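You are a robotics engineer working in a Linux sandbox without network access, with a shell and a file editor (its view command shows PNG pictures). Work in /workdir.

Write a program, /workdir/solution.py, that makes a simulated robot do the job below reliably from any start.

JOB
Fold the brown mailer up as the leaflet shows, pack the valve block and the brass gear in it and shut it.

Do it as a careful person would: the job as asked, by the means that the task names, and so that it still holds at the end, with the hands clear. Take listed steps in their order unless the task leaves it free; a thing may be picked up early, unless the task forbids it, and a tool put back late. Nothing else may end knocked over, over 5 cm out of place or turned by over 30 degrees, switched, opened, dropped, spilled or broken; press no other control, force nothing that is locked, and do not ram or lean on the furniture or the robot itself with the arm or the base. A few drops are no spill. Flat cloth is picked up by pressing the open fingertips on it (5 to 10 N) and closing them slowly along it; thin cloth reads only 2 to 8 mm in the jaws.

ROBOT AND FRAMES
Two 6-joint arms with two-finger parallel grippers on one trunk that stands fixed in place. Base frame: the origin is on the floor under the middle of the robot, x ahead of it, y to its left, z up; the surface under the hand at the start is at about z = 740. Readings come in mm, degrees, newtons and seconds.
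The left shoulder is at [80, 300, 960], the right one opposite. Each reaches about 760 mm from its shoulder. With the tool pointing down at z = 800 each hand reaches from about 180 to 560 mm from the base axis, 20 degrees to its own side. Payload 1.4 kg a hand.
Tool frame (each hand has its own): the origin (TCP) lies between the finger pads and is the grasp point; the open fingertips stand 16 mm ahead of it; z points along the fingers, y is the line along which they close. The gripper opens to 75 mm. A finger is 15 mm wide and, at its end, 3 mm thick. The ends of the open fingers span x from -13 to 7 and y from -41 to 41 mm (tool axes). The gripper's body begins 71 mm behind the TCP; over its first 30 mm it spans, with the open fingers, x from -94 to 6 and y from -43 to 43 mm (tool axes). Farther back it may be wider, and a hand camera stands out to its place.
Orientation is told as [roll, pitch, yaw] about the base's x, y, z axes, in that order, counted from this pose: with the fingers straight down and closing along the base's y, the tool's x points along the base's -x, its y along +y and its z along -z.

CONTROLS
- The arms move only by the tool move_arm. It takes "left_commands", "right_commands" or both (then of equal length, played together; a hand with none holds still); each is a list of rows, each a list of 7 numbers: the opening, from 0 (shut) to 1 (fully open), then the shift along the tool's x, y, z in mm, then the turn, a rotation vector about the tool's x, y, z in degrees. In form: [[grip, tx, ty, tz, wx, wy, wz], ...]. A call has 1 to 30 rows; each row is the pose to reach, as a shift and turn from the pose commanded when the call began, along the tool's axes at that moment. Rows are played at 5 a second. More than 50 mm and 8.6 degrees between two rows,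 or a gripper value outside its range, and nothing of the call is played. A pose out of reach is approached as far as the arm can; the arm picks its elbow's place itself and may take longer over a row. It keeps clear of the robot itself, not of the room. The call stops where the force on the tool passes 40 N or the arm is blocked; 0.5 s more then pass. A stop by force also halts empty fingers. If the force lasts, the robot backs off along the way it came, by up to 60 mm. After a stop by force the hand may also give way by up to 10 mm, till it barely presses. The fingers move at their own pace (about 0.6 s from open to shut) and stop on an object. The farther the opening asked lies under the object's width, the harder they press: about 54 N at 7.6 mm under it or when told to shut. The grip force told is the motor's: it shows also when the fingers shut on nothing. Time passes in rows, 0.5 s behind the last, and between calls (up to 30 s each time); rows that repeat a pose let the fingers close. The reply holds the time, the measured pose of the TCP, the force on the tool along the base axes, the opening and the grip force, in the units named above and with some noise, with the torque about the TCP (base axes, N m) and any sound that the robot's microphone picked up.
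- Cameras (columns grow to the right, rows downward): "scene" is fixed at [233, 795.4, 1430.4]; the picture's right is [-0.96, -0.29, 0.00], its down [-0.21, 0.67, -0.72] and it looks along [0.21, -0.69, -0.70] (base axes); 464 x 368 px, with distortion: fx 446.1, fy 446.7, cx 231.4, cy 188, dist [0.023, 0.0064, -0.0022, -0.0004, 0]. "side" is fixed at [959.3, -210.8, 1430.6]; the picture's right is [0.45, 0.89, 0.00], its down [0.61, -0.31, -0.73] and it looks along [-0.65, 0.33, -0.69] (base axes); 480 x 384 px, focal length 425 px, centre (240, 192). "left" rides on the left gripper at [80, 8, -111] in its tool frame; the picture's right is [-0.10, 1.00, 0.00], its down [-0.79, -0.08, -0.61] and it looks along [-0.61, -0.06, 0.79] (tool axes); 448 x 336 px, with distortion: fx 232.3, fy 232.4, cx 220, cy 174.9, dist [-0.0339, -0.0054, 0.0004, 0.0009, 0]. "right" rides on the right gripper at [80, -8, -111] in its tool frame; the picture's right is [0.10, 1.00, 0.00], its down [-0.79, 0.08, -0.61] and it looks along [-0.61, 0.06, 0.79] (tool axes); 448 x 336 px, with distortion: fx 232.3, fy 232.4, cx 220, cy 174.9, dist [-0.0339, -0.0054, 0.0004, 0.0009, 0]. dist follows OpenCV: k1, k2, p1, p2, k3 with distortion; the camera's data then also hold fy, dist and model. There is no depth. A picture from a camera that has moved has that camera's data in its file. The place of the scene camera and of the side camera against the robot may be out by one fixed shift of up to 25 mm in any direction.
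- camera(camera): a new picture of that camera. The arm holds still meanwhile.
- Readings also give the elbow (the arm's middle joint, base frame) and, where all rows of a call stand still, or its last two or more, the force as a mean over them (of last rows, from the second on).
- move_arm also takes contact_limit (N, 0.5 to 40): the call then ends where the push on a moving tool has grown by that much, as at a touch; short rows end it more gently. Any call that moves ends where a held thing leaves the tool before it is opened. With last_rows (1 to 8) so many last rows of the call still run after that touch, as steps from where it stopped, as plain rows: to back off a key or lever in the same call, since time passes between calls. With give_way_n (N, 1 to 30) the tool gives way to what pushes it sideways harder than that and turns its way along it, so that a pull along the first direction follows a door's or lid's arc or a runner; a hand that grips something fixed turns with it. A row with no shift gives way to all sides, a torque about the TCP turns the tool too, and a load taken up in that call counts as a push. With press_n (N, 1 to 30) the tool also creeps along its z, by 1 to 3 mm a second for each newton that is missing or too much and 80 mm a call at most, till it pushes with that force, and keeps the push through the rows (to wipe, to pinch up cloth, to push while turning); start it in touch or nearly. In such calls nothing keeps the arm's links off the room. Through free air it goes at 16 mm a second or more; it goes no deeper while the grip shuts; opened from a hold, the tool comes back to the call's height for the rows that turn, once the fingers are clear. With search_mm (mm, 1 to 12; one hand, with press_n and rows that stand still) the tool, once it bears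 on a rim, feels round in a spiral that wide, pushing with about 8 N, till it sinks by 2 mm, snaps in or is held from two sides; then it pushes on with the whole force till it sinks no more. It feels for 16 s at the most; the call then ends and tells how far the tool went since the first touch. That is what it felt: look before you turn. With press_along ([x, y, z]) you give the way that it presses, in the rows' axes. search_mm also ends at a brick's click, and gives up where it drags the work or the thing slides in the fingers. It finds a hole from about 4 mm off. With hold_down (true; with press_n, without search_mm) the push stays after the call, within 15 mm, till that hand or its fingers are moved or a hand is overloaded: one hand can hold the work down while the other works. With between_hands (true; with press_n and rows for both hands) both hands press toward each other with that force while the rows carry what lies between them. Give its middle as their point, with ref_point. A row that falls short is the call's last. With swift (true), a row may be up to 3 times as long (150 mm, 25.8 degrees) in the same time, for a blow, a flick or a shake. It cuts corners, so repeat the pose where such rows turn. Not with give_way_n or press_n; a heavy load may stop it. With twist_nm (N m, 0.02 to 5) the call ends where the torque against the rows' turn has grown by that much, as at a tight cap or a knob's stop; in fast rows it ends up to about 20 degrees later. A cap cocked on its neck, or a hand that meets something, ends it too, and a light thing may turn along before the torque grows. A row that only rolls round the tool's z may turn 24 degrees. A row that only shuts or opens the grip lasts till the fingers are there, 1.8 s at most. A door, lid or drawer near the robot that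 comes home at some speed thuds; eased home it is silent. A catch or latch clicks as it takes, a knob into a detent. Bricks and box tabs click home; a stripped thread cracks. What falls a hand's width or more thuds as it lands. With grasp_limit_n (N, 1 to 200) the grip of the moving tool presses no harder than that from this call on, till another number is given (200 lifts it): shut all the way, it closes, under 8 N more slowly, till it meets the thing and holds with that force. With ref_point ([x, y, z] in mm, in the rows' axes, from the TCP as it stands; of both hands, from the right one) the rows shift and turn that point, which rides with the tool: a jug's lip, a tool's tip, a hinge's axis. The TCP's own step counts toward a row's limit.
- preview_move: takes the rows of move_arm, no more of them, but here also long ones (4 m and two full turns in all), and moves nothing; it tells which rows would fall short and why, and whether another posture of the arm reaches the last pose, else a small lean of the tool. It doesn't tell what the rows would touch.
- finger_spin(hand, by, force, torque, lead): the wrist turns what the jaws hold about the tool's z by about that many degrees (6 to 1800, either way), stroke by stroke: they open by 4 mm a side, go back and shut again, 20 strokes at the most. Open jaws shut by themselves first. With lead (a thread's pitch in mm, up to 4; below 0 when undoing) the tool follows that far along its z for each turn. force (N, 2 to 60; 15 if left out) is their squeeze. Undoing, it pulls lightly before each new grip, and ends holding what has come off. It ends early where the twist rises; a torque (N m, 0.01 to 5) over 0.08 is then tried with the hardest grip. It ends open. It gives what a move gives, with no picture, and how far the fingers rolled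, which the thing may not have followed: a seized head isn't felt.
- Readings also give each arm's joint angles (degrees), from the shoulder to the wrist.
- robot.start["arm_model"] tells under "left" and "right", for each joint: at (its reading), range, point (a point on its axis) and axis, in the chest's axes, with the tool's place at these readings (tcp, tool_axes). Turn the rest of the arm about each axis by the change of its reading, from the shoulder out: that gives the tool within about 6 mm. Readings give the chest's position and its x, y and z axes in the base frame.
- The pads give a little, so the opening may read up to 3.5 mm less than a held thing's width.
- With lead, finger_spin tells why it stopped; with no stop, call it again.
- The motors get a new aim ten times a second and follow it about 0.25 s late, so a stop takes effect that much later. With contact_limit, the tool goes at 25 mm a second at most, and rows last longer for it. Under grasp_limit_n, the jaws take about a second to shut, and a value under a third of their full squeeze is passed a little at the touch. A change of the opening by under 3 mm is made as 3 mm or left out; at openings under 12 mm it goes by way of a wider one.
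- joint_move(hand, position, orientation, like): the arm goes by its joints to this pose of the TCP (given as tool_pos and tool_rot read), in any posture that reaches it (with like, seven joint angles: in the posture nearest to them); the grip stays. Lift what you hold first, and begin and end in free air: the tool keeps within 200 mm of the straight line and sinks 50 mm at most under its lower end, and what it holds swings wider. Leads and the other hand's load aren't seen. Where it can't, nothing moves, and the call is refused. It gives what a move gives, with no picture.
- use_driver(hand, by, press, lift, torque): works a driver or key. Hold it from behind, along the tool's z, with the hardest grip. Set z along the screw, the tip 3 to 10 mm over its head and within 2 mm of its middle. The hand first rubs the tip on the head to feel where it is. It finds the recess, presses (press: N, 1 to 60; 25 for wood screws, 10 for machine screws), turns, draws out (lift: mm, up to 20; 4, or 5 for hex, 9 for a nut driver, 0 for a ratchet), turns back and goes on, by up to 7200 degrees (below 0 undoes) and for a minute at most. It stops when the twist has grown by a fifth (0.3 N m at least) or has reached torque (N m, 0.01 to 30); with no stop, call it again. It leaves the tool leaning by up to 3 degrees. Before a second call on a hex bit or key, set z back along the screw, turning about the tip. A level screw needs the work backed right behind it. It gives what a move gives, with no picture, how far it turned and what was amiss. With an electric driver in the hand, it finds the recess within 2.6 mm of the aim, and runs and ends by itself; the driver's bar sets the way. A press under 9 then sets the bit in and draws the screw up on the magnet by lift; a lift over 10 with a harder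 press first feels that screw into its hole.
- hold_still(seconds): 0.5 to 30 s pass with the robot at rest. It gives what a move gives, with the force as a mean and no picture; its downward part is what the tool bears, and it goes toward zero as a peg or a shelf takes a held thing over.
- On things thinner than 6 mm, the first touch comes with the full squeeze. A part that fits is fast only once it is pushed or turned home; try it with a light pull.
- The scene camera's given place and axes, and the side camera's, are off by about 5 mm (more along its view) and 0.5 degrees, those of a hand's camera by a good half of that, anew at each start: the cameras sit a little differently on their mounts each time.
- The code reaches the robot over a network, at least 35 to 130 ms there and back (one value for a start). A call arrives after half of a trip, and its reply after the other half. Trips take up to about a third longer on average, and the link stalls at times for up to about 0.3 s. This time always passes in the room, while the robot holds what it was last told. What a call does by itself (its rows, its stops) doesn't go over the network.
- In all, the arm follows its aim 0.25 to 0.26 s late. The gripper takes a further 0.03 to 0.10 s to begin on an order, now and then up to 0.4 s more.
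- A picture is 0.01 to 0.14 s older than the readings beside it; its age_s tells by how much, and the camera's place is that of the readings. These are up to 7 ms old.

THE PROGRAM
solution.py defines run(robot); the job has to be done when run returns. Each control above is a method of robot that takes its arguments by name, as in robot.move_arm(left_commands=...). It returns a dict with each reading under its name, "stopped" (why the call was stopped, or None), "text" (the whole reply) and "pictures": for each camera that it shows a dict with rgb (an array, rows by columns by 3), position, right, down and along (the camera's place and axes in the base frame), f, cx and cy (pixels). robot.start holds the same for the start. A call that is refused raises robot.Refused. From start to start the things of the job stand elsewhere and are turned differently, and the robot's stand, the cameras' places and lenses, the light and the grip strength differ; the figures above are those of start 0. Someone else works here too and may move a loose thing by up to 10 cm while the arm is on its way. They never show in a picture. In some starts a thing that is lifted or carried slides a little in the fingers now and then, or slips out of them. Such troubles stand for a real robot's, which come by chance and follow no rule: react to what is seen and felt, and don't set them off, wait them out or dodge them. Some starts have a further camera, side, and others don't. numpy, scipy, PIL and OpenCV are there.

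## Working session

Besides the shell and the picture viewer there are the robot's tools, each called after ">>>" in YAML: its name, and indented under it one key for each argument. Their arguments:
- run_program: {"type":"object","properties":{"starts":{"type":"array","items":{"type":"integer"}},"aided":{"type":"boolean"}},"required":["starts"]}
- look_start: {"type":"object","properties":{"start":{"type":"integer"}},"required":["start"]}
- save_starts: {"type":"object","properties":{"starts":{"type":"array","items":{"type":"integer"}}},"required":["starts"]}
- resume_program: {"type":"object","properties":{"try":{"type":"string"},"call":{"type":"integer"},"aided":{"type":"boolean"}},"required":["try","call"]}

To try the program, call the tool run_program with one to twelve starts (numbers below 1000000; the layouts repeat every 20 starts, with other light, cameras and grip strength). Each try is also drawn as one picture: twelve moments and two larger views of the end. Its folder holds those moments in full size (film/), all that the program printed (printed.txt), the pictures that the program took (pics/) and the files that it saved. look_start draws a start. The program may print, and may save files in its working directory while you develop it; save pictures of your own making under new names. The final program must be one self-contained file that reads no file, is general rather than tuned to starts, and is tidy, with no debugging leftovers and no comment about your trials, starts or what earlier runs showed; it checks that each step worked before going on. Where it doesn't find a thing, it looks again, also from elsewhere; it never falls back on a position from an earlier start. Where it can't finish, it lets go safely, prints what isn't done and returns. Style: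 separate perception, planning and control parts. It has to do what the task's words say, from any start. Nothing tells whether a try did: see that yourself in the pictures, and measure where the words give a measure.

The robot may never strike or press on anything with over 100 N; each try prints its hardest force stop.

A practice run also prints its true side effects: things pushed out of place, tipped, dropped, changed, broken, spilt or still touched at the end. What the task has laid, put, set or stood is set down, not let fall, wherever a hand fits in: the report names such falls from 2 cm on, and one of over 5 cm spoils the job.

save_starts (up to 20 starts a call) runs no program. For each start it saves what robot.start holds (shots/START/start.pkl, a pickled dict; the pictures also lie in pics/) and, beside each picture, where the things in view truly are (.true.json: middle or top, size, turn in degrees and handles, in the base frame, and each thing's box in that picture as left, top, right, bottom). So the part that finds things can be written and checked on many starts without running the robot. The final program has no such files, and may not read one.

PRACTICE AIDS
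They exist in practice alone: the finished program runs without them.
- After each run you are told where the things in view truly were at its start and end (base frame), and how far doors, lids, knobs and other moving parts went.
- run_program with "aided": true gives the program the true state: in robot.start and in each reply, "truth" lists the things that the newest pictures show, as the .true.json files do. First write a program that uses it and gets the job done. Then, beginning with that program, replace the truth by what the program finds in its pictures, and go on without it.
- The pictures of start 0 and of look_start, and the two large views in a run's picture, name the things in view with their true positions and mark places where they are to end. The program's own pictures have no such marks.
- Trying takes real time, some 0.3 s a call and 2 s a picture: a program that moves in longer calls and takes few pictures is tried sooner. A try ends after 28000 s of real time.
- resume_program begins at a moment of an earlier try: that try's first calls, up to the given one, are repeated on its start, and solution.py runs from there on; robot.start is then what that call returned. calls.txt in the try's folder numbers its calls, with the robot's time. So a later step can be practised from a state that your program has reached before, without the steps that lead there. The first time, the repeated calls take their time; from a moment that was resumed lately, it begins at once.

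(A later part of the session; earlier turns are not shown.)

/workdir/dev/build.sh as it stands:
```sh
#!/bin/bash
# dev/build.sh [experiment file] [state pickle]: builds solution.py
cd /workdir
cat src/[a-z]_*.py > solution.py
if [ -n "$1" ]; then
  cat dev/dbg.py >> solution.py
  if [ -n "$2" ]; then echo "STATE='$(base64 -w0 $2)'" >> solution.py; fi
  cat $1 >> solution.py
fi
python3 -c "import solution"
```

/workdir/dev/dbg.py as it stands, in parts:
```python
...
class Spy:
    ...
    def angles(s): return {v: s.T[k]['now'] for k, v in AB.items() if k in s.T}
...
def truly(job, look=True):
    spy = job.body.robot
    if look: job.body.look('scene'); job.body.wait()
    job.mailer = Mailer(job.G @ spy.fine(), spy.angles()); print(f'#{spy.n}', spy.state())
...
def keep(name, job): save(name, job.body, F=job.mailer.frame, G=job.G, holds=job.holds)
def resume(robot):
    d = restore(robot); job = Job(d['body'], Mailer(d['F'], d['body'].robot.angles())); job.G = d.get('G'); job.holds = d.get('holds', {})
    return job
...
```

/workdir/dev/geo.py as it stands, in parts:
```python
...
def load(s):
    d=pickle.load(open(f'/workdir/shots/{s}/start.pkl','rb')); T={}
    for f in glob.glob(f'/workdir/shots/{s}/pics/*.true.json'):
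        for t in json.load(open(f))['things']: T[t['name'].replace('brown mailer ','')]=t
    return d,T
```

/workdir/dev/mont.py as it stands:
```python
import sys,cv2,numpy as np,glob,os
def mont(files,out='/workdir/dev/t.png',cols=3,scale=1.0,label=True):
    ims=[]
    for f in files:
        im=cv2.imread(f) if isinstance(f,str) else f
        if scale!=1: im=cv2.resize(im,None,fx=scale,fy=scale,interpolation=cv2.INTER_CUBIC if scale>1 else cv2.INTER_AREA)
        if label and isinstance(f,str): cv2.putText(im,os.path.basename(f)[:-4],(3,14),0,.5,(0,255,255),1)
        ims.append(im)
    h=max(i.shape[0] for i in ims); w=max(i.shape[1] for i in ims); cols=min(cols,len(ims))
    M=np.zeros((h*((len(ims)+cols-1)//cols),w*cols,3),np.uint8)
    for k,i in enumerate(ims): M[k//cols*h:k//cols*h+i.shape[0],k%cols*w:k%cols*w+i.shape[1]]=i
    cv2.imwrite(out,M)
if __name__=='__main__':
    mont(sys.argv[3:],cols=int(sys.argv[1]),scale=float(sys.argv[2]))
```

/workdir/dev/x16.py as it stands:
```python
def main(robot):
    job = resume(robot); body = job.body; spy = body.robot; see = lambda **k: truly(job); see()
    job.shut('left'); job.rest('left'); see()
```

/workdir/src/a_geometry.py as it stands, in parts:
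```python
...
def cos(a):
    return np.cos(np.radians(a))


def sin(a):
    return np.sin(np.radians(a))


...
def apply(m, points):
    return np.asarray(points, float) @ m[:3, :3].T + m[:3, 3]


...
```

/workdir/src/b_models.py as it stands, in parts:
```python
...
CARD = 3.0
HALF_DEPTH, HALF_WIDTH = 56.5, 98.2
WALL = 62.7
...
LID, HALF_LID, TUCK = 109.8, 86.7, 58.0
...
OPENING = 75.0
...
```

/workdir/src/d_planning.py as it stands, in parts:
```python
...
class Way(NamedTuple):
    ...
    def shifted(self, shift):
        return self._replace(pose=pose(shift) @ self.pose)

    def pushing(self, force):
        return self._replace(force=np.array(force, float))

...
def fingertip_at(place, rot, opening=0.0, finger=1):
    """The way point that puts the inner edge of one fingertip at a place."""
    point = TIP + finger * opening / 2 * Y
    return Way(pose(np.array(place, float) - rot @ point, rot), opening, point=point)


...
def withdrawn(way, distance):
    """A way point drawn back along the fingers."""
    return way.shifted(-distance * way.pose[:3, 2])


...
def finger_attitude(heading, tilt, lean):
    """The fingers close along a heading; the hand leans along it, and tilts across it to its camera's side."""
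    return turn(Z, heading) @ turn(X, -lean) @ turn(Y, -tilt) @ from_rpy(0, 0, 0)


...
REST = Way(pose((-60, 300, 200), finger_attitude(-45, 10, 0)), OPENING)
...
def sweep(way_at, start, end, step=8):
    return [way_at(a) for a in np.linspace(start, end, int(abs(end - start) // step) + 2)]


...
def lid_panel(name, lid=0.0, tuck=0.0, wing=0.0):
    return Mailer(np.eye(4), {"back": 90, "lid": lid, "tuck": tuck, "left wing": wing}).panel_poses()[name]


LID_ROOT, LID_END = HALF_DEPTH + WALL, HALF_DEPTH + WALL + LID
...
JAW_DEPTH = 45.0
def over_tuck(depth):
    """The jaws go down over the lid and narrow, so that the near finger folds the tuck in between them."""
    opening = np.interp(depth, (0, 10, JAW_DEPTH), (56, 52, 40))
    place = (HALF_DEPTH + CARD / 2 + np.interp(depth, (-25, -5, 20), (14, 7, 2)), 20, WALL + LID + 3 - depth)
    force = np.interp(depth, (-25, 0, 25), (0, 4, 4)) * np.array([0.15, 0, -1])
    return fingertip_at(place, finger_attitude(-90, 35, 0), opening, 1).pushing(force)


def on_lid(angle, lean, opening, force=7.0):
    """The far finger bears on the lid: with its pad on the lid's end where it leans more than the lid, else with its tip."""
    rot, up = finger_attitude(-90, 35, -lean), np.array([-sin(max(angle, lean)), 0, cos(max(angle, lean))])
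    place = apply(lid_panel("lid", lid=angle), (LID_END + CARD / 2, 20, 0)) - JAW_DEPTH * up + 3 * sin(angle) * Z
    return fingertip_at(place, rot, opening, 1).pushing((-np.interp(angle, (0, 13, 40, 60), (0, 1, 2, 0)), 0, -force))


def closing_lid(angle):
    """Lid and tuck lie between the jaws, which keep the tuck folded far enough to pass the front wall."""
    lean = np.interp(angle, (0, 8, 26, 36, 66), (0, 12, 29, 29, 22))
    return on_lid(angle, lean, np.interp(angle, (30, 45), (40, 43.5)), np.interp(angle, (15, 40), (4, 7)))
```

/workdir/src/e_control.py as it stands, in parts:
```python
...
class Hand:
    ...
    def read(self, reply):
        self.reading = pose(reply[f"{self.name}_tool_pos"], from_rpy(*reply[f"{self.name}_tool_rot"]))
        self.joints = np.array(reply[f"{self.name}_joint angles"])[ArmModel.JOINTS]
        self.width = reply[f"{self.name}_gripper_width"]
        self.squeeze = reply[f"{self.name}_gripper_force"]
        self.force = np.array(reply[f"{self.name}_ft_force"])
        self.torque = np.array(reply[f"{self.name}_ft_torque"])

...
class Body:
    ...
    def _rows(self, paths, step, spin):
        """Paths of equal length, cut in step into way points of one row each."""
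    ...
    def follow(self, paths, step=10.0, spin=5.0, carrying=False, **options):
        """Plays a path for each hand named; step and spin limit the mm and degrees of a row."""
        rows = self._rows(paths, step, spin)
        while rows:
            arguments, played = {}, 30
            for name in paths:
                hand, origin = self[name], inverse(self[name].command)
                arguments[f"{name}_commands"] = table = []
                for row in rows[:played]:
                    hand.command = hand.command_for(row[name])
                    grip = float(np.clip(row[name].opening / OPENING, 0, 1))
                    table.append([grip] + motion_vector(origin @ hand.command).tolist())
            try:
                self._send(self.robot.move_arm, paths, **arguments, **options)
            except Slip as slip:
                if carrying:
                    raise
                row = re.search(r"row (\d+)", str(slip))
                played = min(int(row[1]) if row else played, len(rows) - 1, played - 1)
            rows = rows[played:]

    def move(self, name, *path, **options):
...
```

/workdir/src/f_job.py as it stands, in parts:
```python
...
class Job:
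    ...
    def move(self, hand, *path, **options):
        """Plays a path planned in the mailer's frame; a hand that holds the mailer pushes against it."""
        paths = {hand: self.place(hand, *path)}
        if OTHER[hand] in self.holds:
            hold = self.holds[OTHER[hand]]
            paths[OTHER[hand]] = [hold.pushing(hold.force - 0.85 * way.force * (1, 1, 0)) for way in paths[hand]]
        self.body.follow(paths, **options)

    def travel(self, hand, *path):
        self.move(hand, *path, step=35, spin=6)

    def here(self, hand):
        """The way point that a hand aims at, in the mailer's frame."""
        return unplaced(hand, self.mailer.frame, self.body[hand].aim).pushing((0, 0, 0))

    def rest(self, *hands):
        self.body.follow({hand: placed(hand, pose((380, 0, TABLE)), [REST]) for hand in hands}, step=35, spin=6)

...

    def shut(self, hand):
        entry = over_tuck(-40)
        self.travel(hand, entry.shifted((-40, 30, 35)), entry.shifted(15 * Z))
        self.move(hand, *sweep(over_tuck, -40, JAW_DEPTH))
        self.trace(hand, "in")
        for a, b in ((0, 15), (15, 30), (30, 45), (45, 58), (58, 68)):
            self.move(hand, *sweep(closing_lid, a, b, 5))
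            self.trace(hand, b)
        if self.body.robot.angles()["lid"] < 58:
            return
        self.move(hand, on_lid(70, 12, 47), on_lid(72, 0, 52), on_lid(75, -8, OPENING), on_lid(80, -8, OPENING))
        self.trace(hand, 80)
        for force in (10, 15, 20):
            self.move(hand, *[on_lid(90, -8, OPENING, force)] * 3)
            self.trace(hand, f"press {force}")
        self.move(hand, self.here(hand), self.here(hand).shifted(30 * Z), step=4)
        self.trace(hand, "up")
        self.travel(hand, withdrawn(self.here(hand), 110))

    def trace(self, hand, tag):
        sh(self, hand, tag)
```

>>> resume_program:
  try: "071_start17"
  call: 345
  aided: true

```text
start 17: the program ran to its end; ended at 702 s after 9 calls; force stops 0; side effects: mailer lid is still touched; mailer flap is still touched; picture: runs/073_start17/film.png
truly, at the start (base frame, mm): brown mailer middle [379.0, 4.0, 741.0], turned -98.0 degrees; valve block middle [484.0, 325.0, 748.0], turned -75.0 degrees; brown mailer inside top [383.0, 3.0, 743.0], turned -98.0 degrees; brass gear middle [558.0, -288.0, 748.0], turned 89.0 degrees; brown mailer right inner wall middle [351.0, -194.0, 741.0], turned to 0.0 degrees (shut 90.0, open 0.0); brown mailer left inner wall middle [406.0, 201.0, 741.0], turned to 0.0 degrees (shut 90.0, open 0.0); brown mailer right wall top middle [356.0, -160.0, 741.0], turned to 0.0 degrees (shut 90.0, open 0.0); brown mailer left wall top middle [402.0, 167.0, 741.0], turned to 0.0 degrees (shut 90.0, open 0.0); brown mailer right outer wall middle [360.0, -125.0, 741.0], turned to -0.0 degrees (shut 90.0, open 0.0); brown mailer right front ear middle [276.0, -103.0, 741.0], turned to -0.0 degrees (shut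 90.0, open 0.0); brown mailer left front ear middle [310.0, 135.0, 741.0], turned to -0.0 degrees (shut 90.0, open 0.0)
truly, at the end (base frame, mm): brown mailer middle [377.0, -3.0, 741.0], turned -96.0 degrees; valve block middle [389.0, 24.0, 751.0], turned -7.0 degrees; brown mailer inside top [381.0, -4.0, 743.0], turned -96.0 degrees; brass gear middle [378.0, -35.0, 751.0], turned 84.0 degrees; brown mailer lid middle [406.0, -6.0, 853.0], turned to 27.5 degrees (shut 90.0, open 0.0); brown mailer tuck flap middle [372.0, -3.0, 874.0], turned to 135.0 degrees (shut 90.0, open 0.0); brown mailer left lid wing middle [394.0, 82.0, 842.0], turned to 91.0 degrees (shut 90.0, open 0.0); brown mailer left wall top middle [387.0, 92.0, 805.0], turned to 89.1 degrees (shut 90.0, open 0.0); brown mailer back wall middle [433.0, -9.0, 773.0], turned to 91.2 degrees (shut 90.0, open 0.0); brown mailer left outer wall middle [387.0, 95.0, 773.0], turned to 89.6 degrees (shut 90.0, open 0.0); brown mailer front wall middle [321.0, 3.0, 773.0], turned to 90.5 degrees (shut 90.0, open 0.0); brown mailer right lid wing middle [376.0, -90.0, 842.0], turned to 91.2 degrees (shut 90.0, open 0.0); brown mailer right wall top middle [367.0, -98.0, 804.0], turned to 91.6 degrees (shut 90.0, open 0.0); brown mailer right inner wall middle [368.0, -94.0, 773.0], turned to 87.8 degrees (shut 90.0, open 0.0); brown mailer right outer wall middle [367.0, -101.0, 773.0], turned to 89.6 degrees (shut 90.0, open 0.0); brown mailer right back ear middle [398.0, -101.0, 771.0], turned to 89.5 degrees (shut 90.0, open 0.0)
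truly, parts that move: brown mailer right inner wall turns from 90 (shut) to 0 (open) degrees: 0 at the start, 0 to 87.8 on the way, 87.8 at the end; brown mailer left inner wall turns from 90 (shut) to 0 (open) degrees: 0 at the start, 0 to 0 on the way, 0 at the end; brown mailer right wall top turns from 90 (shut) to 0 (open) degrees: 0 at the start, 0 to 91.6 on the way, 91.6 at the end; brown mailer left wall top turns from 90 (shut) to 0 (open) degrees: 0 at the start, 0 to 89.1 on the way, 89.1 at the end; brown mailer right outer wall turns from 90 (shut) to 0 (open) degrees: -0 at the start, -0 to 89.6 on the way, 89.6 at the end; brown mailer right front ear turns from 90 (shut) to 0 (open) degrees: -0 at the start, -0 to 89.5 on the way, 89.5 at the end; brown mailer left front ear turns from 90 (shut) to 0 (open) degrees: -0 at the start, -0 to -0 on the way, -0 at the end; brown mailer tuck flap turns from 90 (shut) to 0 (open) degrees: 56.4 at the start, 56.4 to 139.2 on the way, 135 at the end
#347 387.2 -6.6 y-6.7 t0 T=56
#349 in l tip=53.9 23.2 125.5 err=-6.1 3.2 -5.0 P=2.1 -0.2 -4.0 |F|=4 w=40/2 | 387.2 -6.6 y-6.7 t0 L=3 T=139
#350 15 l tip=34.1 24.6 119.9 err=-9.4 4.6 -10.4 P=-2.8 0.6 -2.7 |F|=5 w=40/2 | 384.2 -4.0 y-6.1 t0 L=14 T=138
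#351 30 l tip=17.4 25.1 113.2 err=-7.3 5.1 -10.7 P=-3.7 1.6 -2.1 |F|=5 w=41/3 | 380.6 -3.0 y-6.1 t0 L=26 T=138
#352 45 l tip=11.7 25.0 109.3 err=1.1 5.0 -5.0 P=-6.9 -0.5 -4.8 |F|=8 w=44/8 | 378.4 -3.2 y-6.1 t0 L=28 T=133
#353 EXTRA {} stopped in row 4 (left hand): the held thing left the tool; the commanded pose is now the measured one
in
    job.shut('left'); job.rest('left'); see()
    ~~~~~~~~^^^^^^^^
  File "solution.py", line 1121, in shut
    self.move(hand, *sweep(closing_lid, a, b, 5))
    ~~~~~~~~~^^^^^^^^^^^^^^^^^^^^^^^^^^^^^^^^^^^^
  File "solution.py", line 912, in move
    self.body.follow(paths, **options)
    ~~~~~~~~~~~~~~~~^^^^^^^^^^^^^^^^^^
  File "solution.py", line 852, in follow
    self._send(self.robot.move_arm, paths, **arguments, **options)
    ~~~~~~~~~~^^^^^^^^^^^^^^^^^^^^^^^^^^^^^^^^^^^^^^^^^^^^^^^^^^^^
  File "solution.py", line 832, in _send
    raise Trouble(f"a move was refused ({refusal})") from None
<run_path>.Trouble: a move was refused (row 1 steps farther than a row can; nothing moved)
```

```bash
cd /workdir
python3 - <<'E'
p='src/d_planning.py'; s=open(p).read()
i=s.index('    lean = np.interp(angle, (0, 8, 26')
s=s[:i]+'''    lean = np.interp(angle, (0, 8, 52, 68), (0, 12, 55, 42))
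    return on_lid(angle, lean, np.interp(angle, (52, 64), (40, 44)), np.interp(angle, (15, 45, 60), (4, 5, 11)))


'''
s=s.replace("(0, 13, 40, 60), (0, 1, 2, 0)","(0, 13, 40, 60), (0, 0.5, 0.5, 0)")
open(p,'w').write(s)
p='src/f_job.py'; s=open(p).read()
s=s.replace("on_lid(70, 12, 47), on_lid(72, 0, 52), on_lid(75, -8, OPENING), on_lid(80, -8, OPENING)","on_lid(70, 20, 44, 10), on_lid(72, 0, 50, 9), on_lid(75, -8, OPENING), on_lid(80, -8, OPENING)")
s=s.replace("((0, 15), (15, 30), (30, 45), (45, 58), (58, 68))","((0, 25), (25, 40), (40, 52), (52, 60), (60, 68))")
open(p,'w').write(s)
p='src/e_control.py'; s=open(p).read()
s=s.replace('''            rows = rows[played:]
''','''                rows[played:] = self._rows({name: [row[name] for row in rows[played:]] for name in paths}, step, spin)
            rows = rows[played:]
''')
open(p,'w').write(s)
E
dev/build.sh dev/x16.py runs/071_start17/s17.pkl
```

```text
(no output)
```

>>> resume_program:
  try: "071_start17"
  call: 345
  aided: true

```text
start 17: the program ran to its end; ended at 707 s after 12 calls; force stops 0; side effects: none; picture: runs/074_start17/film.png
truly, at the start (base frame, mm): brown mailer middle [379.0, 4.0, 741.0], turned -98.0 degrees; valve block middle [484.0, 325.0, 748.0], turned -75.0 degrees; brown mailer inside top [383.0, 3.0, 743.0], turned -98.0 degrees; brass gear middle [558.0, -288.0, 748.0], turned 89.0 degrees; brown mailer right inner wall middle [351.0, -194.0, 741.0], turned to 0.0 degrees (shut 90.0, open 0.0); brown mailer left inner wall middle [406.0, 201.0, 741.0], turned to 0.0 degrees (shut 90.0, open 0.0); brown mailer right wall top middle [356.0, -160.0, 741.0], turned to 0.0 degrees (shut 90.0, open 0.0); brown mailer left wall top middle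 [402.0, 167.0, 741.0], turned to 0.0 degrees (shut 90.0, open 0.0); brown mailer right outer wall middle [360.0, -125.0, 741.0], turned to -0.0 degrees (shut 90.0, open 0.0); brown mailer right front ear middle [276.0, -103.0, 741.0], turned to -0.0 degrees (shut 90.0, open 0.0); brown mailer left front ear middle [310.0, 135.0, 741.0], turned to -0.0 degrees (shut 90.0, open 0.0)
truly, at the end (base frame, mm): brown mailer middle [252.0, 10.0, 741.0], turned -79.0 degrees; valve block middle [258.0, 39.0, 751.0], turned 9.0 degrees; brown mailer inside top [256.0, 10.0, 743.0], turned -79.0 degrees; brass gear middle [264.0, -20.0, 751.0], turned 99.0 degrees; brown mailer left lid wing middle [334.0, 122.0, 843.0], turned to 71.1 degrees (shut 90.0, open 0.0); brown mailer left wall top middle [233.0, 103.0, 805.0], turned to 89.1 degrees (shut 90.0, open 0.0); brown mailer left back ear middle [264.0, 109.0, 772.0], turned to 89.5 degrees (shut 90.0, open 0.0); brown mailer right wall top middle [270.0, -84.0, 804.0], turned to 91.5 degrees (shut 90.0, open 0.0); brown mailer right lid wing middle [369.0, -55.0, 844.0], turned to 91.0 degrees (shut 90.0, open 0.0); brown mailer left outer wall middle [233.0, 106.0, 773.0], turned to 89.6 degrees (shut 90.0, open 0.0); brown mailer left inner wall middle [234.0, 99.0, 774.0], turned to 90.3 degrees (shut 90.0, open 0.0); brown mailer right outer wall middle [271.0, -87.0, 773.0], turned to 89.6 degrees (shut 90.0, open 0.0); brown mailer tuck flap middle [401.0, 39.0, 865.0], turned to 90.1 degrees (shut 90.0, open 0.0); brown mailer right back ear middle [302.0, -78.0, 772.0], turned to 89.5 degrees (shut 90.0, open 0.0); brown mailer right inner wall middle [270.0, -80.0, 773.0], turned to 87.8 degrees (shut 90.0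, open 0.0); brown mailer right front ear middle [240.0, -90.0, 771.0], turned to 89.5 degrees (shut 90.0, open 0.0)
truly, parts that move: brown mailer right inner wall turns from 90 (shut) to 0 (open) degrees: 0 at the start, 0 to 87.8 on the way, 87.8 at the end; brown mailer left inner wall turns from 90 (shut) to 0 (open) degrees: 0 at the start, 0 to 90.3 on the way, 90.3 at the end; brown mailer right wall top turns from 90 (shut) to 0 (open) degrees: 0 at the start, 0 to 91.6 on the way, 91.5 at the end; brown mailer left wall top turns from 90 (shut) to 0 (open) degrees: 0 at the start, 0 to 89.1 on the way, 89.1 at the end; brown mailer right outer wall turns from 90 (shut) to 0 (open) degrees: -0 at the start, -0 to 89.6 on the way, 89.6 at the end; brown mailer right front ear turns from 90 (shut) to 0 (open) degrees: -0 at the start, -0 to 89.5 on the way, 89.5 at the end; brown mailer left front ear turns from 90 (shut) to 0 (open) degrees: -0 at the start, -0 to -0 on the way, -0 at the end; brown mailer tuck flap turns from 90 (shut) to 0 (open) degrees: 56.4 at the start, 56.4 to 172 on the way, 90.1 at the end
#347 387.2 -6.6 y-6.7 t0 T=56
#349 in l tip=101.2 15.1 145.7 err=41.2 -4.9 15.2 P=-2.5 -1.0 -10.0 |F|=11 w=41/5 | 371.0 -9.0 y-7.8 t0 L=-39 T=144
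#350 25 l tip=30.4 20.8 123.1 err=-2.0 0.8 -4.3 P=-1.5 0.4 -4.8 |F|=5 w=40/0 | 285.8 3.8 y-7.3 t0 L=-55 T=172
#351 40 l tip=8.0 26.5 103.4 err=-8.9 6.5 -16.2 P=0.4 -0.1 -3.3 |F|=4 w=40/0 | 279.6 2.0 y-3.9 t5 L=-62 T=160
#352 52 l tip=-2.3 26.0 91.8 err=-8.9 6.0 -18.6 P=-1.5 -0.3 -4.9 |F|=6 w=40/0 | 279.4 2.0 y-3.9 t0 L=-102 T=98
#353 60 l tip=-8.7 29.0 82.5 err=-8.6 9.0 -18.8 P=-3.6 1.9 -3.9 |F|=6 w=42/0 | 272.8 0.2 y-1.1 t0 L=-120 T=90
#354 68 l tip=-11.7 29.9 77.4 err=-7.3 9.9 -15.8 P=-2.6 0.0 -5.3 |F|=6 w=44/0 | 269.4 0.0 y0.2 t0 L=-124 T=90
#357 251.9 9.8 y11.2 t0 L=-71 T=90 lw=71
```

```bash
cd /workdir
python3 - <<'E'
p='src/d_planning.py'; s=open(p).read()
i=s.index('    opening = np.interp(depth, (0, 10, JAW'); j=s.index('    force = np.interp(depth, (-25, 0, 25)')
s=s[:i]+'''    far, near = np.interp(depth, (8, 32), (22, 2)), np.interp(depth, (-26, 0, 20, JAW_DEPTH), (-39, -45, -43, -38))
    place, opening = (HALF_DEPTH + CARD / 2 + far, 20, WALL + LID + 3 - depth), far - near
'''+s[j:]
open(p,'w').write(s)
E
dev/build.sh dev/x16.py runs/071_start17/s17.pkl
```

```text
(no output)
```

>>> resume_program:
  try: "071_start17"
  call: 345
  aided: true

```text
start 17: the program ran to its end; ended at 708 s after 12 calls; force stops 0; side effects: none; picture: runs/075_start17/film.png
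truly, at the start (base frame, mm): brown mailer middle [379.0, 4.0, 741.0], turned -98.0 degrees; valve block middle [484.0, 325.0, 748.0], turned -75.0 degrees; brown mailer inside top [383.0, 3.0, 743.0], turned -98.0 degrees; brass gear middle [558.0, -288.0, 748.0], turned 89.0 degrees; brown mailer right inner wall middle [351.0, -194.0, 741.0], turned to 0.0 degrees (shut 90.0, open 0.0); brown mailer left inner wall middle [406.0, 201.0, 741.0], turned to 0.0 degrees (shut 90.0, open 0.0); brown mailer right wall top middle [356.0, -160.0, 741.0], turned to 0.0 degrees (shut 90.0, open 0.0); brown mailer left wall top middle [402.0, 167.0, 741.0], turned to 0.0 degrees (shut 90.0, open 0.0); brown mailer right outer wall middle [360.0, -125.0, 741.0], turned to -0.0 degrees (shut 90.0, open 0.0); brown mailer right front ear middle [276.0, -103.0, 741.0], turned to -0.0 degrees (shut 90.0, open 0.0); brown mailer left front ear middle [310.0, 135.0, 741.0], turned to -0.0 degrees (shut 90.0, open 0.0)
truly, at the end (base frame, mm): brown mailer middle [370.0, 29.0, 741.0], turned -95.0 degrees; valve block middle [380.0, 55.0, 751.0], turned -6.0 degrees; brown mailer inside top [374.0, 29.0, 743.0], turned -95.0 degrees; brass gear middle [371.0, -6.0, 751.0], turned 85.0 degrees; brown mailer left lid wing middle [381.0, 115.0, 835.0], turned to 90.8 degrees (shut 90.0, open 0.0); brown mailer left wall top middle [378.0, 124.0, 805.0], turned to 89.1 degrees (shut 90.0, open 0.0); brown mailer left outer wall middle [378.0, 128.0, 773.0], turned to 89.6 degrees (shut 90.0, open 0.0); brown mailer left inner wall middle [378.0, 120.0, 774.0], turned to 90.3 degrees (shut 90.0, open 0.0); brown mailer right lid wing middle [366.0, -57.0, 835.0], turned to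 90.9 degrees (shut 90.0, open 0.0); brown mailer tuck flap middle [335.0, 32.0, 879.0], turned to 80.9 degrees (shut 90.0, open 0.0); brown mailer right wall top middle [362.0, -65.0, 804.0], turned to 91.5 degrees (shut 90.0, open 0.0); brown mailer right outer wall middle [361.0, -69.0, 773.0], turned to 89.6 degrees (shut 90.0, open 0.0); brown mailer lid middle [392.0, 27.0, 849.0], turned to 35.6 degrees (shut 90.0, open 0.0); brown mailer right front ear middle [331.0, -63.0, 771.0], turned to 89.5 degrees (shut 90.0, open 0.0); brown mailer right inner wall middle [362.0, -62.0, 773.0], turned to 87.8 degrees (shut 90.0, open 0.0); brown mailer right back ear middle [392.0, -68.0, 771.0], turned to 89.5 degrees (shut 90.0, open 0.0)
truly, parts that move: brown mailer right inner wall turns from 90 (shut) to 0 (open) degrees: 0 at the start, 0 to 87.8 on the way, 87.8 at the end; brown mailer left inner wall turns from 90 (shut) to 0 (open) degrees: 0 at the start, 0 to 90.3 on the way, 90.3 at the end; brown mailer right wall top turns from 90 (shut) to 0 (open) degrees: 0 at the start, 0 to 91.6 on the way, 91.5 at the end; brown mailer left wall top turns from 90 (shut) to 0 (open) degrees: 0 at the start, 0 to 89.1 on the way, 89.1 at the end; brown mailer right outer wall turns from 90 (shut) to 0 (open) degrees: -0 at the start, -0 to 89.6 on the way, 89.6 at the end; brown mailer right front ear turns from 90 (shut) to 0 (open) degrees: -0 at the start, -0 to 89.5 on the way, 89.5 at the end; brown mailer left front ear turns from 90 (shut) to 0 (open) degrees: -0 at the start, -0 to -0 on the way, -0 at the end; brown mailer tuck flap turns from 90 (shut) to 0 (open) degrees: 56.4 at the start, 56.4 to 139.1 on the way, 80.9 at the end
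#347 387.2 -6.6 y-6.7 t0 T=56
#349 in l tip=56.0 23.6 123.7 err=-4.0 3.6 -6.8 P=5.1 -0.9 -1.6 |F|=6 w=40/1 | 386.8 -6.6 y-6.7 t0 T=139
#350 25 l tip=22.8 26.2 115.9 err=-9.6 6.2 -11.6 P=-1.7 0.3 -2.8 |F|=4 w=40/2 | 382.0 -3.6 y-6.5 t0 L=23 T=139
#351 40 l tip=8.9 26.1 105.8 err=-8.1 6.1 -13.8 P=1.5 -0.6 -4.3 |F|=5 w=40/3 | 381.6 -3.4 y-6.3 t0 L=39 T=138
#352 52 l tip=-0.4 25.7 94.5 err=-7.0 5.7 -15.9 P=-3.0 0.4 -4.7 |F|=6 w=41/6 | 381.0 -3.4 y-6.5 t0 L=54 T=138
#353 60 l tip=-1.9 26.2 93.8 err=-1.8 6.2 -7.4 P=-3.1 0.9 -8.0 |F|=6 w=44/9 | 379.8 -3.0 y-6.1 t0 L=51 T=134
#354 68 l tip=-0.3 26.4 92.7 err=4.2 6.4 -0.5 P=0.8 -2.3 -12.5 |F|=9 w=44/10 | 379.8 -3.0 y-6.1 t0 L=51 T=136
#357 369.6 29.0 y-5.0 t0 L=36 T=81
```

```bash
cd /workdir
python3 - <<'E'
p='src/d_planning.py'; s=open(p).read()
i=s.index('def on_lid(')
s=s[:i]+'''def carrying_lid(angle, opening=40.0, force=4.0):
    """Lid and tuck lie between the jaws and turn with the hand; the far pad bears on the lid's end."""
    lean = angle + min(angle / 2, 4)
    place = apply(lid_panel("lid", lid=angle), (LID_END + CARD / 2, 20, 0)) + JAW_DEPTH * np.array([sin(lean), 0, -cos(lean)])
    return fingertip_at(place, finger_attitude(-90, 35, -lean), opening, 1).pushing(-force * Z)


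def astride_lid(lid, tuck, force=0.0):
    """One fingertip stands on the lid and one on the tuck, each always on the same spot."""
    far = apply(lid_panel("lid", lid=lid), (LID_END - 42, 20, 0))
    span = far - apply(lid_panel("tuck", lid=lid, tuck=tuck), (LID_END + 35, 20, 0))
    rot = finger_attitude(-90, 25, -np.degrees(np.arctan2(span[2], span[0])))
    return fingertip_at(far - 2.5 * rot[:, 2], rot, np.linalg.norm(span), 1).pushing(-force * Z)


def on_lid(lid, lean, opening, force):
    """The far fingertip presses on the lid."""
    place = apply(astride_lid(lid, 90).pose, astride_lid(lid, 90).point)
    return fingertip_at(place, finger_attitude(-90, 25, -lean), opening, 1).pushing(-force * Z)


'''
open(p,'w').write(s)
p='src/f_job.py'; s=open(p).read()
i=s.index('    def shut(');j=s.index('    def trace')
s=s[:i]+'''    def crease_lid(self, hand):
        entry = over_tuck(-40)
        self.travel(hand, entry.shifted((-40, 30, 35)), entry.shifted(15 * Z))
        self.move(hand, *sweep(over_tuck, -40, JAW_DEPTH))
        self.trace(hand, "in")
        self.move(hand, *sweep(carrying_lid, 0, 52, 5))
        self.trace(hand, "carried")
        self.move(hand, *sweep(lambda angle: carrying_lid(angle, 40, 1), 52, 34), *[carrying_lid(34, 68, 0)] * 3)
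        self.trace(hand, "open")
        self.travel(hand, withdrawn(self.here(hand), 80))

    def shut(self, hand):
        lid, tuck = self.mailer.angles["lid"], self.mailer.angles["tuck"]
        entry = astride_lid(lid, tuck)
        self.travel(hand, withdrawn(entry, 70), withdrawn(entry, 20))
        self.move(hand, entry, astride_lid(lid + 4, tuck + 2, 2), astride_lid(lid + 8, 100, 3), astride_lid(50, 122, 5))
        self.trace(hand, 50)
        for angle in (60, 68):
            self.move(hand, astride_lid(angle - 4, 122, 7), astride_lid(angle, 122, 7))
            self.trace(hand, angle)
        if self.body.robot.angles()["lid"] < 60:
            return
        self.move(hand, astride_lid(70, 100, 7), on_lid(72, 5, 65, 7), on_lid(76, -8, OPENING, 7), on_lid(80, -8, OPENING, 7))
        self.trace(hand, 80)
        for force in (8, 14, 20):
            self.move(hand, *[on_lid(90, -8, OPENING, force)] * 3)
            self.trace(hand, f"press {force}")
        self.move(hand, self.here(hand), self.here(hand).shifted(30 * Z), step=4)
        self.trace(hand, "up")
        self.travel(hand, withdrawn(self.here(hand), 110))

'''+s[j:]
open(p,'w').write(s)
E
cat > dev/x16.py <<'E'
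def main(robot):
    job = resume(robot); body = job.body; spy = body.robot; see = lambda **k: truly(job); see()
    job.crease_lid('left'); see(); keep('s18', job)
    job.shut('left'); job.rest('left'); see()
E
dev/build.sh dev/x16.py runs/071_start17/s17.pkl
```

```text
(no output)
```

>>> resume_program:
  try: "071_start17"
  call: 345
  aided: true

```text
start 17: the program ran to its end; ended at 706 s after 10 calls; force stops 0; side effects: none; picture: runs/076_start17/film.png
truly, at the start (base frame, mm): brown mailer middle [379.0, 4.0, 741.0], turned -98.0 degrees; valve block middle [484.0, 325.0, 748.0], turned -75.0 degrees; brown mailer inside top [383.0, 3.0, 743.0], turned -98.0 degrees; brass gear middle [558.0, -288.0, 748.0], turned 89.0 degrees; brown mailer right inner wall middle [351.0, -194.0, 741.0], turned to 0.0 degrees (shut 90.0, open 0.0); brown mailer left inner wall middle [406.0, 201.0, 741.0], turned to 0.0 degrees (shut 90.0, open 0.0); brown mailer right wall top middle [356.0, -160.0, 741.0], turned to 0.0 degrees (shut 90.0, open 0.0); brown mailer left wall top middle [402.0, 167.0, 741.0], turned to 0.0 degrees (shut 90.0, open 0.0); brown mailer right outer wall middle [360.0, -125.0, 741.0], turned to -0.0 degrees (shut 90.0, open 0.0); brown mailer right front ear middle [276.0, -103.0, 741.0], turned to -0.0 degrees (shut 90.0, open 0.0); brown mailer left front ear middle [310.0, 135.0, 741.0], turned to -0.0 degrees (shut 90.0, open 0.0)
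truly, at the end (base frame, mm): brown mailer middle [381.0, -8.0, 741.0], turned -97.0 degrees; valve block middle [392.0, 19.0, 751.0], turned -8.0 degrees; brown mailer inside top [385.0, -8.0, 743.0], turned -97.0 degrees; brass gear middle [379.0, -39.0, 751.0], turned 82.0 degrees; brown mailer tuck flap middle [361.0, -5.0, 893.0], turned to 82.3 degrees (shut 90.0, open 0.0); brown mailer left lid wing middle [402.0, 77.0, 843.0], turned to 91.0 degrees (shut 90.0, open 0.0); brown mailer lid middle [412.0, -12.0, 854.0], turned to 25.9 degrees (shut 90.0, open 0.0); brown mailer left wall top middle [393.0, 86.0, 805.0], turned to 89.1 degrees (shut 90.0, open 0.0); brown mailer left outer wall middle [394.0, 90.0, 773.0], turned to 89.6 degrees (shut 90.0, open 0.0); brown mailer right lid wing middle [380.0, -95.0, 843.0], turned to 91.2 degrees (shut 90.0, open 0.0); brown mailer back wall middle [437.0, -15.0, 773.0], turned to 90.9 degrees (shut 90.0, open 0.0); brown mailer front wall middle [325.0, -1.0, 773.0], turned to 90.5 degrees (shut 90.0, open 0.0); brown mailer right wall top middle [369.0, -102.0, 804.0], turned to 91.5 degrees (shut 90.0, open 0.0); brown mailer right inner wall middle [369.0, -99.0, 773.0], turned to 87.8 degrees (shut 90.0, open 0.0); brown mailer right back ear middle [400.0, -106.0, 771.0], turned to 89.5 degrees (shut 90.0, open 0.0); brown mailer right outer wall middle [368.0, -106.0, 773.0], turned to 89.6 degrees (shut 90.0, open 0.0)
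truly, parts that move: brown mailer right inner wall turns from 90 (shut) to 0 (open) degrees: 0 at the start, 0 to 87.8 on the way, 87.8 at the end; brown mailer left inner wall turns from 90 (shut) to 0 (open) degrees: 0 at the start, 0 to 0 on the way, 0 at the end; brown mailer right wall top turns from 90 (shut) to 0 (open) degrees: 0 at the start, 0 to 91.6 on the way, 91.5 at the end; brown mailer left wall top turns from 90 (shut) to 0 (open) degrees: 0 at the start, 0 to 89.1 on the way, 89.1 at the end; brown mailer right outer wall turns from 90 (shut) to 0 (open) degrees: -0 at the start, -0 to 89.6 on the way, 89.6 at the end; brown mailer right front ear turns from 90 (shut) to 0 (open) degrees: -0 at the start, -0 to 89.5 on the way, 89.5 at the end; brown mailer left front ear turns from 90 (shut) to 0 (open) degrees: -0 at the start, -0 to -0 on the way, -0 at the end; brown mailer tuck flap turns from 90 (shut) to 0 (open) degrees: 56.4 at the start, 56.4 to 139.1 on the way, 82.3 at the end
#347 387.2 -6.6 y-6.7 t0 T=56
#349 in l tip=56.0 23.6 123.7 err=-4.0 3.6 -6.8 P=5.1 -0.9 -1.6 |F|=6 w=40/1 | 386.8 -6.6 y-6.7 t0 T=139
#350 carried l tip=2.1 25.0 96.3 err=-4.9 5.0 -12.4 P=-2.0 0.8 -2.6 |F|=4 w=40/2 | 383.6 -4.0 y-6.1 t0 L=54 T=139
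#351 open l tip=24.0 21.6 122.3 err=0.8 1.6 0.4 P=-2.0 1.5 0.7 |F|=3 w=68/0 | 381.0 -7.8 y-7.5 t0 L=28 T=82
#354 381.0 -7.8 y-7.5 t0 L=26 T=82
SAVED s18 354
#355 EXTRA {'left hand out of reach, approached as far as the arm can': 'row 11 (row 11: joint 4 at its end (1 is at the shoulder); short by 12.0 mm and 6.0 degrees)'} None
~~~~~~~~~~~^^^^^^^^^^^^^^^^^^^^^^^^^^^^^^^^^^^^^^^^^^^^^^^^^^
  File "solution.py", line 924, in travel
    self.move(hand, *path, step=35, spin=6)
    ~~~~~~~~~^^^^^^^^^^^^^^^^^^^^^^^^^^^^^^
  File "solution.py", line 921, in move
    self.body.follow(paths, **options)
    ~~~~~~~~~~~~~~~~^^^^^^^^^^^^^^^^^^
  File "solution.py", line 860, in follow
    self._send(self.robot.move_arm, paths, **arguments, **options)
    ~~~~~~~~~~^^^^^^^^^^^^^^^^^^^^^^^^^^^^^^^^^^^^^^^^^^^^^^^^^^^^
  File "solution.py", line 845, in _send
    raise (Slip if "left the tool" in reason else Trouble)(reason)
sol.Trouble: row 11 (row 11: joint 4 at its end (1 is at the shoulder); short by 12.0 mm and 6.0 degrees)
```

```bash
cd /workdir && python3 - <<'E'
p='src/d_planning.py'; s=open(p).read()
i=s.index('def astride_lid(')
s=s[:i]+'''def astride_lid(lid, tuck, force=0.0):
    """One fingertip stands on the tuck and, once the hand may lean, one on the lid; each stays on its spot."""
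    near = apply(lid_panel("tuck", lid=lid, tuck=tuck), (LID_END + 35, 20, 0))
    span = apply(lid_panel("lid", lid=lid), (LID_END - 42, 20, 0)) - near
    rot = finger_attitude(-90, 28, -max(np.degrees(np.arctan2(span[2], span[0])), 0))
    return fingertip_at(near - 2.5 * rot[:, 2], rot, np.linalg.norm(span), -1).pushing(-force * Z)


def on_lid(lid, lean, opening, force):
    """The far fingertip presses on the lid."""
    place = apply(lid_panel("lid", lid=lid), (LID_END - 42, 20, -2.5))
    return fingertip_at(place, finger_attitude(-90, 28, -lean), opening, 1).pushing(-force * Z)


'''
open(p,'w').write(s)
p='src/f_job.py'; s=open(p).read()
s=s.replace('''withdrawn(entry, 70), withdrawn(entry, 20))
        self.move(hand, entry, astride_lid(lid + 4, tuck + 2, 2), astride_lid(lid + 8, 100, 3), astride_lid(50, 122, 5))''','''entry.shifted(45 * Z), entry.shifted(20 * Z))
        self.move(hand, entry, astride_lid(35, 88, 2), astride_lid(44, 96, 3))
        self.trace(hand, 44)
        self.move(hand, astride_lid(47, 110, 4), astride_lid(50, 122, 5))''')
open(p,'w').write(s)
E
cat > dev/x17.py <<'E'
def main(robot):
    job = resume(robot); body = job.body; spy = body.robot; see = lambda **k: truly(job); see()
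    job.shut('left'); job.rest('left'); see()
E
dev/build.sh dev/x17.py runs/076_start17/s18.pkl
```

```text
(no output)
```

>>> resume_program:
  try: "076_start17"
  call: 354
  aided: true

```text
start 17: the program ran to its end; ended at 728 s after 16 calls; force stops 0; side effects: none; picture: runs/077_start17/film.png
truly, at the start (base frame, mm): brown mailer middle [379.0, 4.0, 741.0], turned -98.0 degrees; valve block middle [484.0, 325.0, 748.0], turned -75.0 degrees; brown mailer inside top [383.0, 3.0, 743.0], turned -98.0 degrees; brass gear middle [558.0, -288.0, 748.0], turned 89.0 degrees; brown mailer right inner wall middle [351.0, -194.0, 741.0], turned to 0.0 degrees (shut 90.0, open 0.0); brown mailer left inner wall middle [406.0, 201.0, 741.0], turned to 0.0 degrees (shut 90.0, open 0.0); brown mailer right wall top middle [356.0, -160.0, 741.0], turned to 0.0 degrees (shut 90.0, open 0.0); brown mailer left wall top middle [402.0, 167.0, 741.0], turned to 0.0 degrees (shut 90.0, open 0.0); brown mailer right outer wall middle [360.0, -125.0, 741.0], turned to -0.0 degrees (shut 90.0, open 0.0); brown mailer right front ear middle [276.0, -103.0, 741.0], turned to -0.0 degrees (shut 90.0, open 0.0); brown mailer left front ear middle [310.0, 135.0, 741.0], turned to -0.0 degrees (shut 90.0, open 0.0)
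truly, at the end (base frame, mm): brown mailer middle [378.0, -6.0, 741.0], turned -97.0 degrees; valve block middle [390.0, 21.0, 751.0], turned -8.0 degrees; brown mailer inside top [382.0, -7.0, 743.0], turned -97.0 degrees; brass gear middle [377.0, -38.0, 751.0], turned 83.0 degrees; brown mailer right wall top middle [367.0, -101.0, 804.0], turned to 91.5 degrees (shut 90.0, open 0.0); brown mailer left wall top middle [390.0, 88.0, 805.0], turned to 89.0 degrees (shut 90.0, open 0.0); brown mailer right outer wall middle [367.0, -104.0, 773.0], turned to 89.6 degrees (shut 90.0, open 0.0); brown mailer right front ear middle [335.0, -97.0, 772.0], turned to 89.5 degrees (shut 90.0, open 0.0); brown mailer right inner wall middle [367.0, -97.0, 773.0], turned to 87.8 degrees (shut 90.0, open 0.0); brown mailer right lid wing middle [369.0, -92.0, 779.0], turned to 91.2 degrees (shut 90.0, open 0.0); brown mailer right back ear middle [398.0, -104.0, 771.0], turned to 89.5 degrees (shut 90.0, open 0.0); brown mailer left outer wall middle [390.0, 91.0, 773.0], turned to 89.6 degrees (shut 90.0, open 0.0); brown mailer left lid wing middle [390.0, 80.0, 779.0], turned to 91.0 degrees (shut 90.0, open 0.0); brown mailer lid middle [379.0, -6.0, 802.0], turned to 91.1 degrees (shut 90.0, open 0.0); brown mailer front wall middle [322.0, 0.0, 773.0], turned to 89.2 degrees (shut 90.0, open 0.0); brown mailer tuck flap middle [325.0, 0.0, 772.0], turned to 88.5 degrees (shut 90.0, open 0.0)
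truly, parts that move: brown mailer right inner wall turns from 90 (shut) to 0 (open) degrees: 0 at the start, 0 to 87.8 on the way, 87.8 at the end; brown mailer left inner wall turns from 90 (shut) to 0 (open) degrees: 0 at the start, 0 to 0 on the way, 0 at the end; brown mailer right wall top turns from 90 (shut) to 0 (open) degrees: 0 at the start, 0 to 91.6 on the way, 91.5 at the end; brown mailer left wall top turns from 90 (shut) to 0 (open) degrees: 0 at the start, 0 to 89.1 on the way, 89 at the end; brown mailer right outer wall turns from 90 (shut) to 0 (open) degrees: -0 at the start, -0 to 89.6 on the way, 89.6 at the end; brown mailer right front ear turns from 90 (shut) to 0 (open) degrees: -0 at the start, -0 to 89.5 on the way, 89.5 at the end; brown mailer left front ear turns from 90 (shut) to 0 (open) degrees: -0 at the start, -0 to -0 on the way, -0 at the end; brown mailer tuck flap turns from 90 (shut) to 0 (open) degrees: 56.4 at the start, 56.4 to 139.1 on the way, 88.5 at the end
#356 381.0 -7.8 y-7.5 t0 L=26 T=82
#358 44 l tip=-46.7 23.5 118.1 err=-3.3 2.3 -1.4 P=1.0 -0.3 -1.1 |F|=2 w=53/1 | 381.0 -7.8 y-7.5 t0 L=42 T=98
#359 50 l tip=-46.3 26.3 96.0 err=-11.9 5.2 -6.4 P=-1.2 0.9 -3.9 |F|=5 w=40/1 | 380.8 -7.8 y-7.3 t0 L=58 T=112
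#360 60 l tip=-52.2 27.0 75.8 err=-12.5 5.8 -10.3 P=-1.8 2.7 -0.9 |F|=3 w=40/2 | 380.8 -7.8 y-7.3 t0 L=70 T=111
#361 68 l tip=-54.6 27.9 62.6 err=-12.7 6.7 -9.9 P=0.7 -0.4 -5.6 |F|=5 w=40/0 | 380.2 -6.8 y-7.3 t0 L=77 T=110
#362 80 l tip=-1.8 24.6 74.3 err=7.7 4.6 -5.6 P=-2.5 -0.3 -4.0 |F|=5 w=75/0 | 378.4 -6.4 y-6.7 t0 L=80 T=98
#363 press 8 l tip=-3.3 24.7 64.4 err=8.0 4.7 -3.8 P=0.0 -2.6 -8.8 |F|=10 w=75/0 | 378.4 -6.4 y-6.7 t0 L=91 T=88
#364 press 14 l tip=-4.4 25.2 62.7 err=6.9 5.2 -5.5 P=0.3 -2.2 -16.9 |F|=18 w=75/0 | 378.4 -6.4 y-6.7 t0 L=91 T=88
#365 press 20 l tip=-7.5 27.1 58.1 err=3.8 7.1 -10.1 P=-1.2 -3.2 -23.0 |F|=24 w=75/0 | 378.4 -6.4 y-6.7 t0 L=91 T=88
#366 up l tip=-10.8 20.9 98.2 err=0.5 0.9 -0.0 P=-1.4 -0.5 2.0 |F|=2 w=75/0 | 378.4 -6.4 y-6.7 t0 L=91 T=88
#370 378.4 -6.4 y-6.7 t0 L=91 T=88
```

```bash
cd /workdir
cat > dev/q1.py <<'E'
import pickle,json,glob,numpy as np
for k in range(20):
    st=pickle.load(open(f'shots/{k}/start.pkl','rb')); T={}
    for f in glob.glob(f'shots/{k}/pics/*.true.json'):
        d=json.load(open(f))
        for t in (d['things'] if isinstance(d,dict) else d): T[t['name']]=t
    P=st['pictures']; r=lambda v:' '.join('%d'%x for x in v)
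    print(k,'scene',r(P['scene']['position']),'| side',r(P['side']['position']) if 'side' in P else '-','| L',r(st['left_tool_pos']),'R',r(st['right_tool_pos']),'| blk',T['valve block']['yaw'] if 'valve block' in T else None, T.get('valve block',{}).get('size'),T.get('brass gear',{}).get('size'),[n for n in T if not n.startswith(('brown','valve','brass'))])
E
python3 dev/q1.py; python3 dev/mont.py 5 0.6 $(for k in $(seq 0 19); do ls shots/$k/pics/*scene.png; done)
```

```text
0 scene 233 795 1430 | side 959 -210 1430 | L 329 304 951 R 273 -22 951 | blk -143.0 [80.0, 36.0, 17.0] [48.0, 47.0, 16.0] []
1 scene 139 639 1382 | side 929 -344 1534 | L 256 91 1000 R 255 -467 977 | blk -80.0 [80.0, 36.0, 17.0] [48.0, 47.0, 16.0] []
2 scene 0 -966 1600 | side 91 561 1397 | L 327 75 951 R 299 -150 978 | blk 17.0 [80.0, 36.0, 17.0] [48.0, 47.0, 16.0] []
3 scene 1003 116 1306 | side -126 1003 1475 | L 309 245 1009 R 270 -36 951 | blk -47.0 [80.0, 36.0, 17.0] [48.0, 47.0, 16.0] []
4 scene 146 755 1427 | side 3 1337 1876 | L 277 317 988 R 274 -2 952 | blk -142.0 [80.0, 36.0, 17.0] [48.0, 47.0, 16.0] []
5 scene -115 -501 1939 | side 177 567 1657 | L 201 518 1003 R 299 -392 950 | blk 98.0 [80.0, 36.0, 17.0] [48.0, 47.0, 16.0] []
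6 scene 157 456 1656 | side 159 -509 1655 | L 283 429 1004 R 233 -488 1022 | blk -116.0 [80.0, 36.0, 17.0] [48.0, 47.0, 16.0] []
7 scene 910 305 1578 | side 157 -149 1816 | L 283 423 980 R 285 -568 952 | blk 70.0 [80.0, 36.0, 17.0] [48.0, 47.0, 16.0] []
8 scene 863 526 1437 | side 210 -564 1436 | L 234 489 1023 R 325 -82 952 | blk -51.0 [80.0, 36.0, 17.0] [48.0, 47.0, 16.0] []
9 scene 775 108 1529 | side 133 -309 1655 | L 274 15 976 R 306 -249 984 | blk 48.0 [80.0, 36.0, 17.0] [48.0, 47.0, 16.0] []
10 scene 247 689 1341 | side 813 -667 1489 | L 310 123 951 R 323 -533 952 | blk -61.0 [80.0, 36.0, 17.0] [48.0, 47.0, 16.0] []
11 scene 1048 -260 1353 | side 158 134 1765 | L 252 464 1007 R 363 -158 951 | blk 73.0 [80.0, 36.0, 17.0] [48.0, 47.0, 16.0] []
12 scene 221 -622 1599 | side 814 -732 1412 | L 300 553 952 R 349 -490 951 | blk 150.0 [80.0, 36.0, 17.0] [48.0, 47.0, 16.0] []
13 scene 865 114 1621 | side 184 -519 1620 | L 239 485 994 R 279 -434 1017 | blk 10.0 [80.0, 36.0, 17.0] [48.0, 47.0, 16.0] []
14 scene 40 -1226 1695 | side -474 1433 2284 | L 328 220 977 R 272 -35 951 | blk 169.0 [80.0, 36.0, 17.0] [48.0, 47.0, 16.0] []
15 scene -281 -874 2181 | side 902 679 1424 | L 210 505 1018 R 376 -446 949 | blk -82.0 [80.0, 36.0, 17.0] [48.0, 47.0, 16.0] []
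16 scene 754 -284 1595 | side -475 642 2088 | L 323 89 951 R 227 -496 1000 | blk 52.0 [80.0, 36.0, 17.0] [48.0, 47.0, 16.0] []
17 scene 1141 230 1478 | side -185 -979 2131 | L 323 532 951 R 262 -455 994 | blk -75.0 [80.0, 36.0, 17.0] [48.0, 47.0, 16.0] []
18 scene -42 955 1666 | side 1028 -305 1452 | L 357 248 951 R 263 -76 993 | blk -95.0 [80.0, 36.0, 17.0] [48.0, 47.0, 16.0] []
19 scene 322 -583 1561 | side 977 -320 1559 | L 263 296 951 R 302 -383 950 | blk -155.0 [80.0, 36.0, 17.0] [48.0, 47.0, 16.0] []
```

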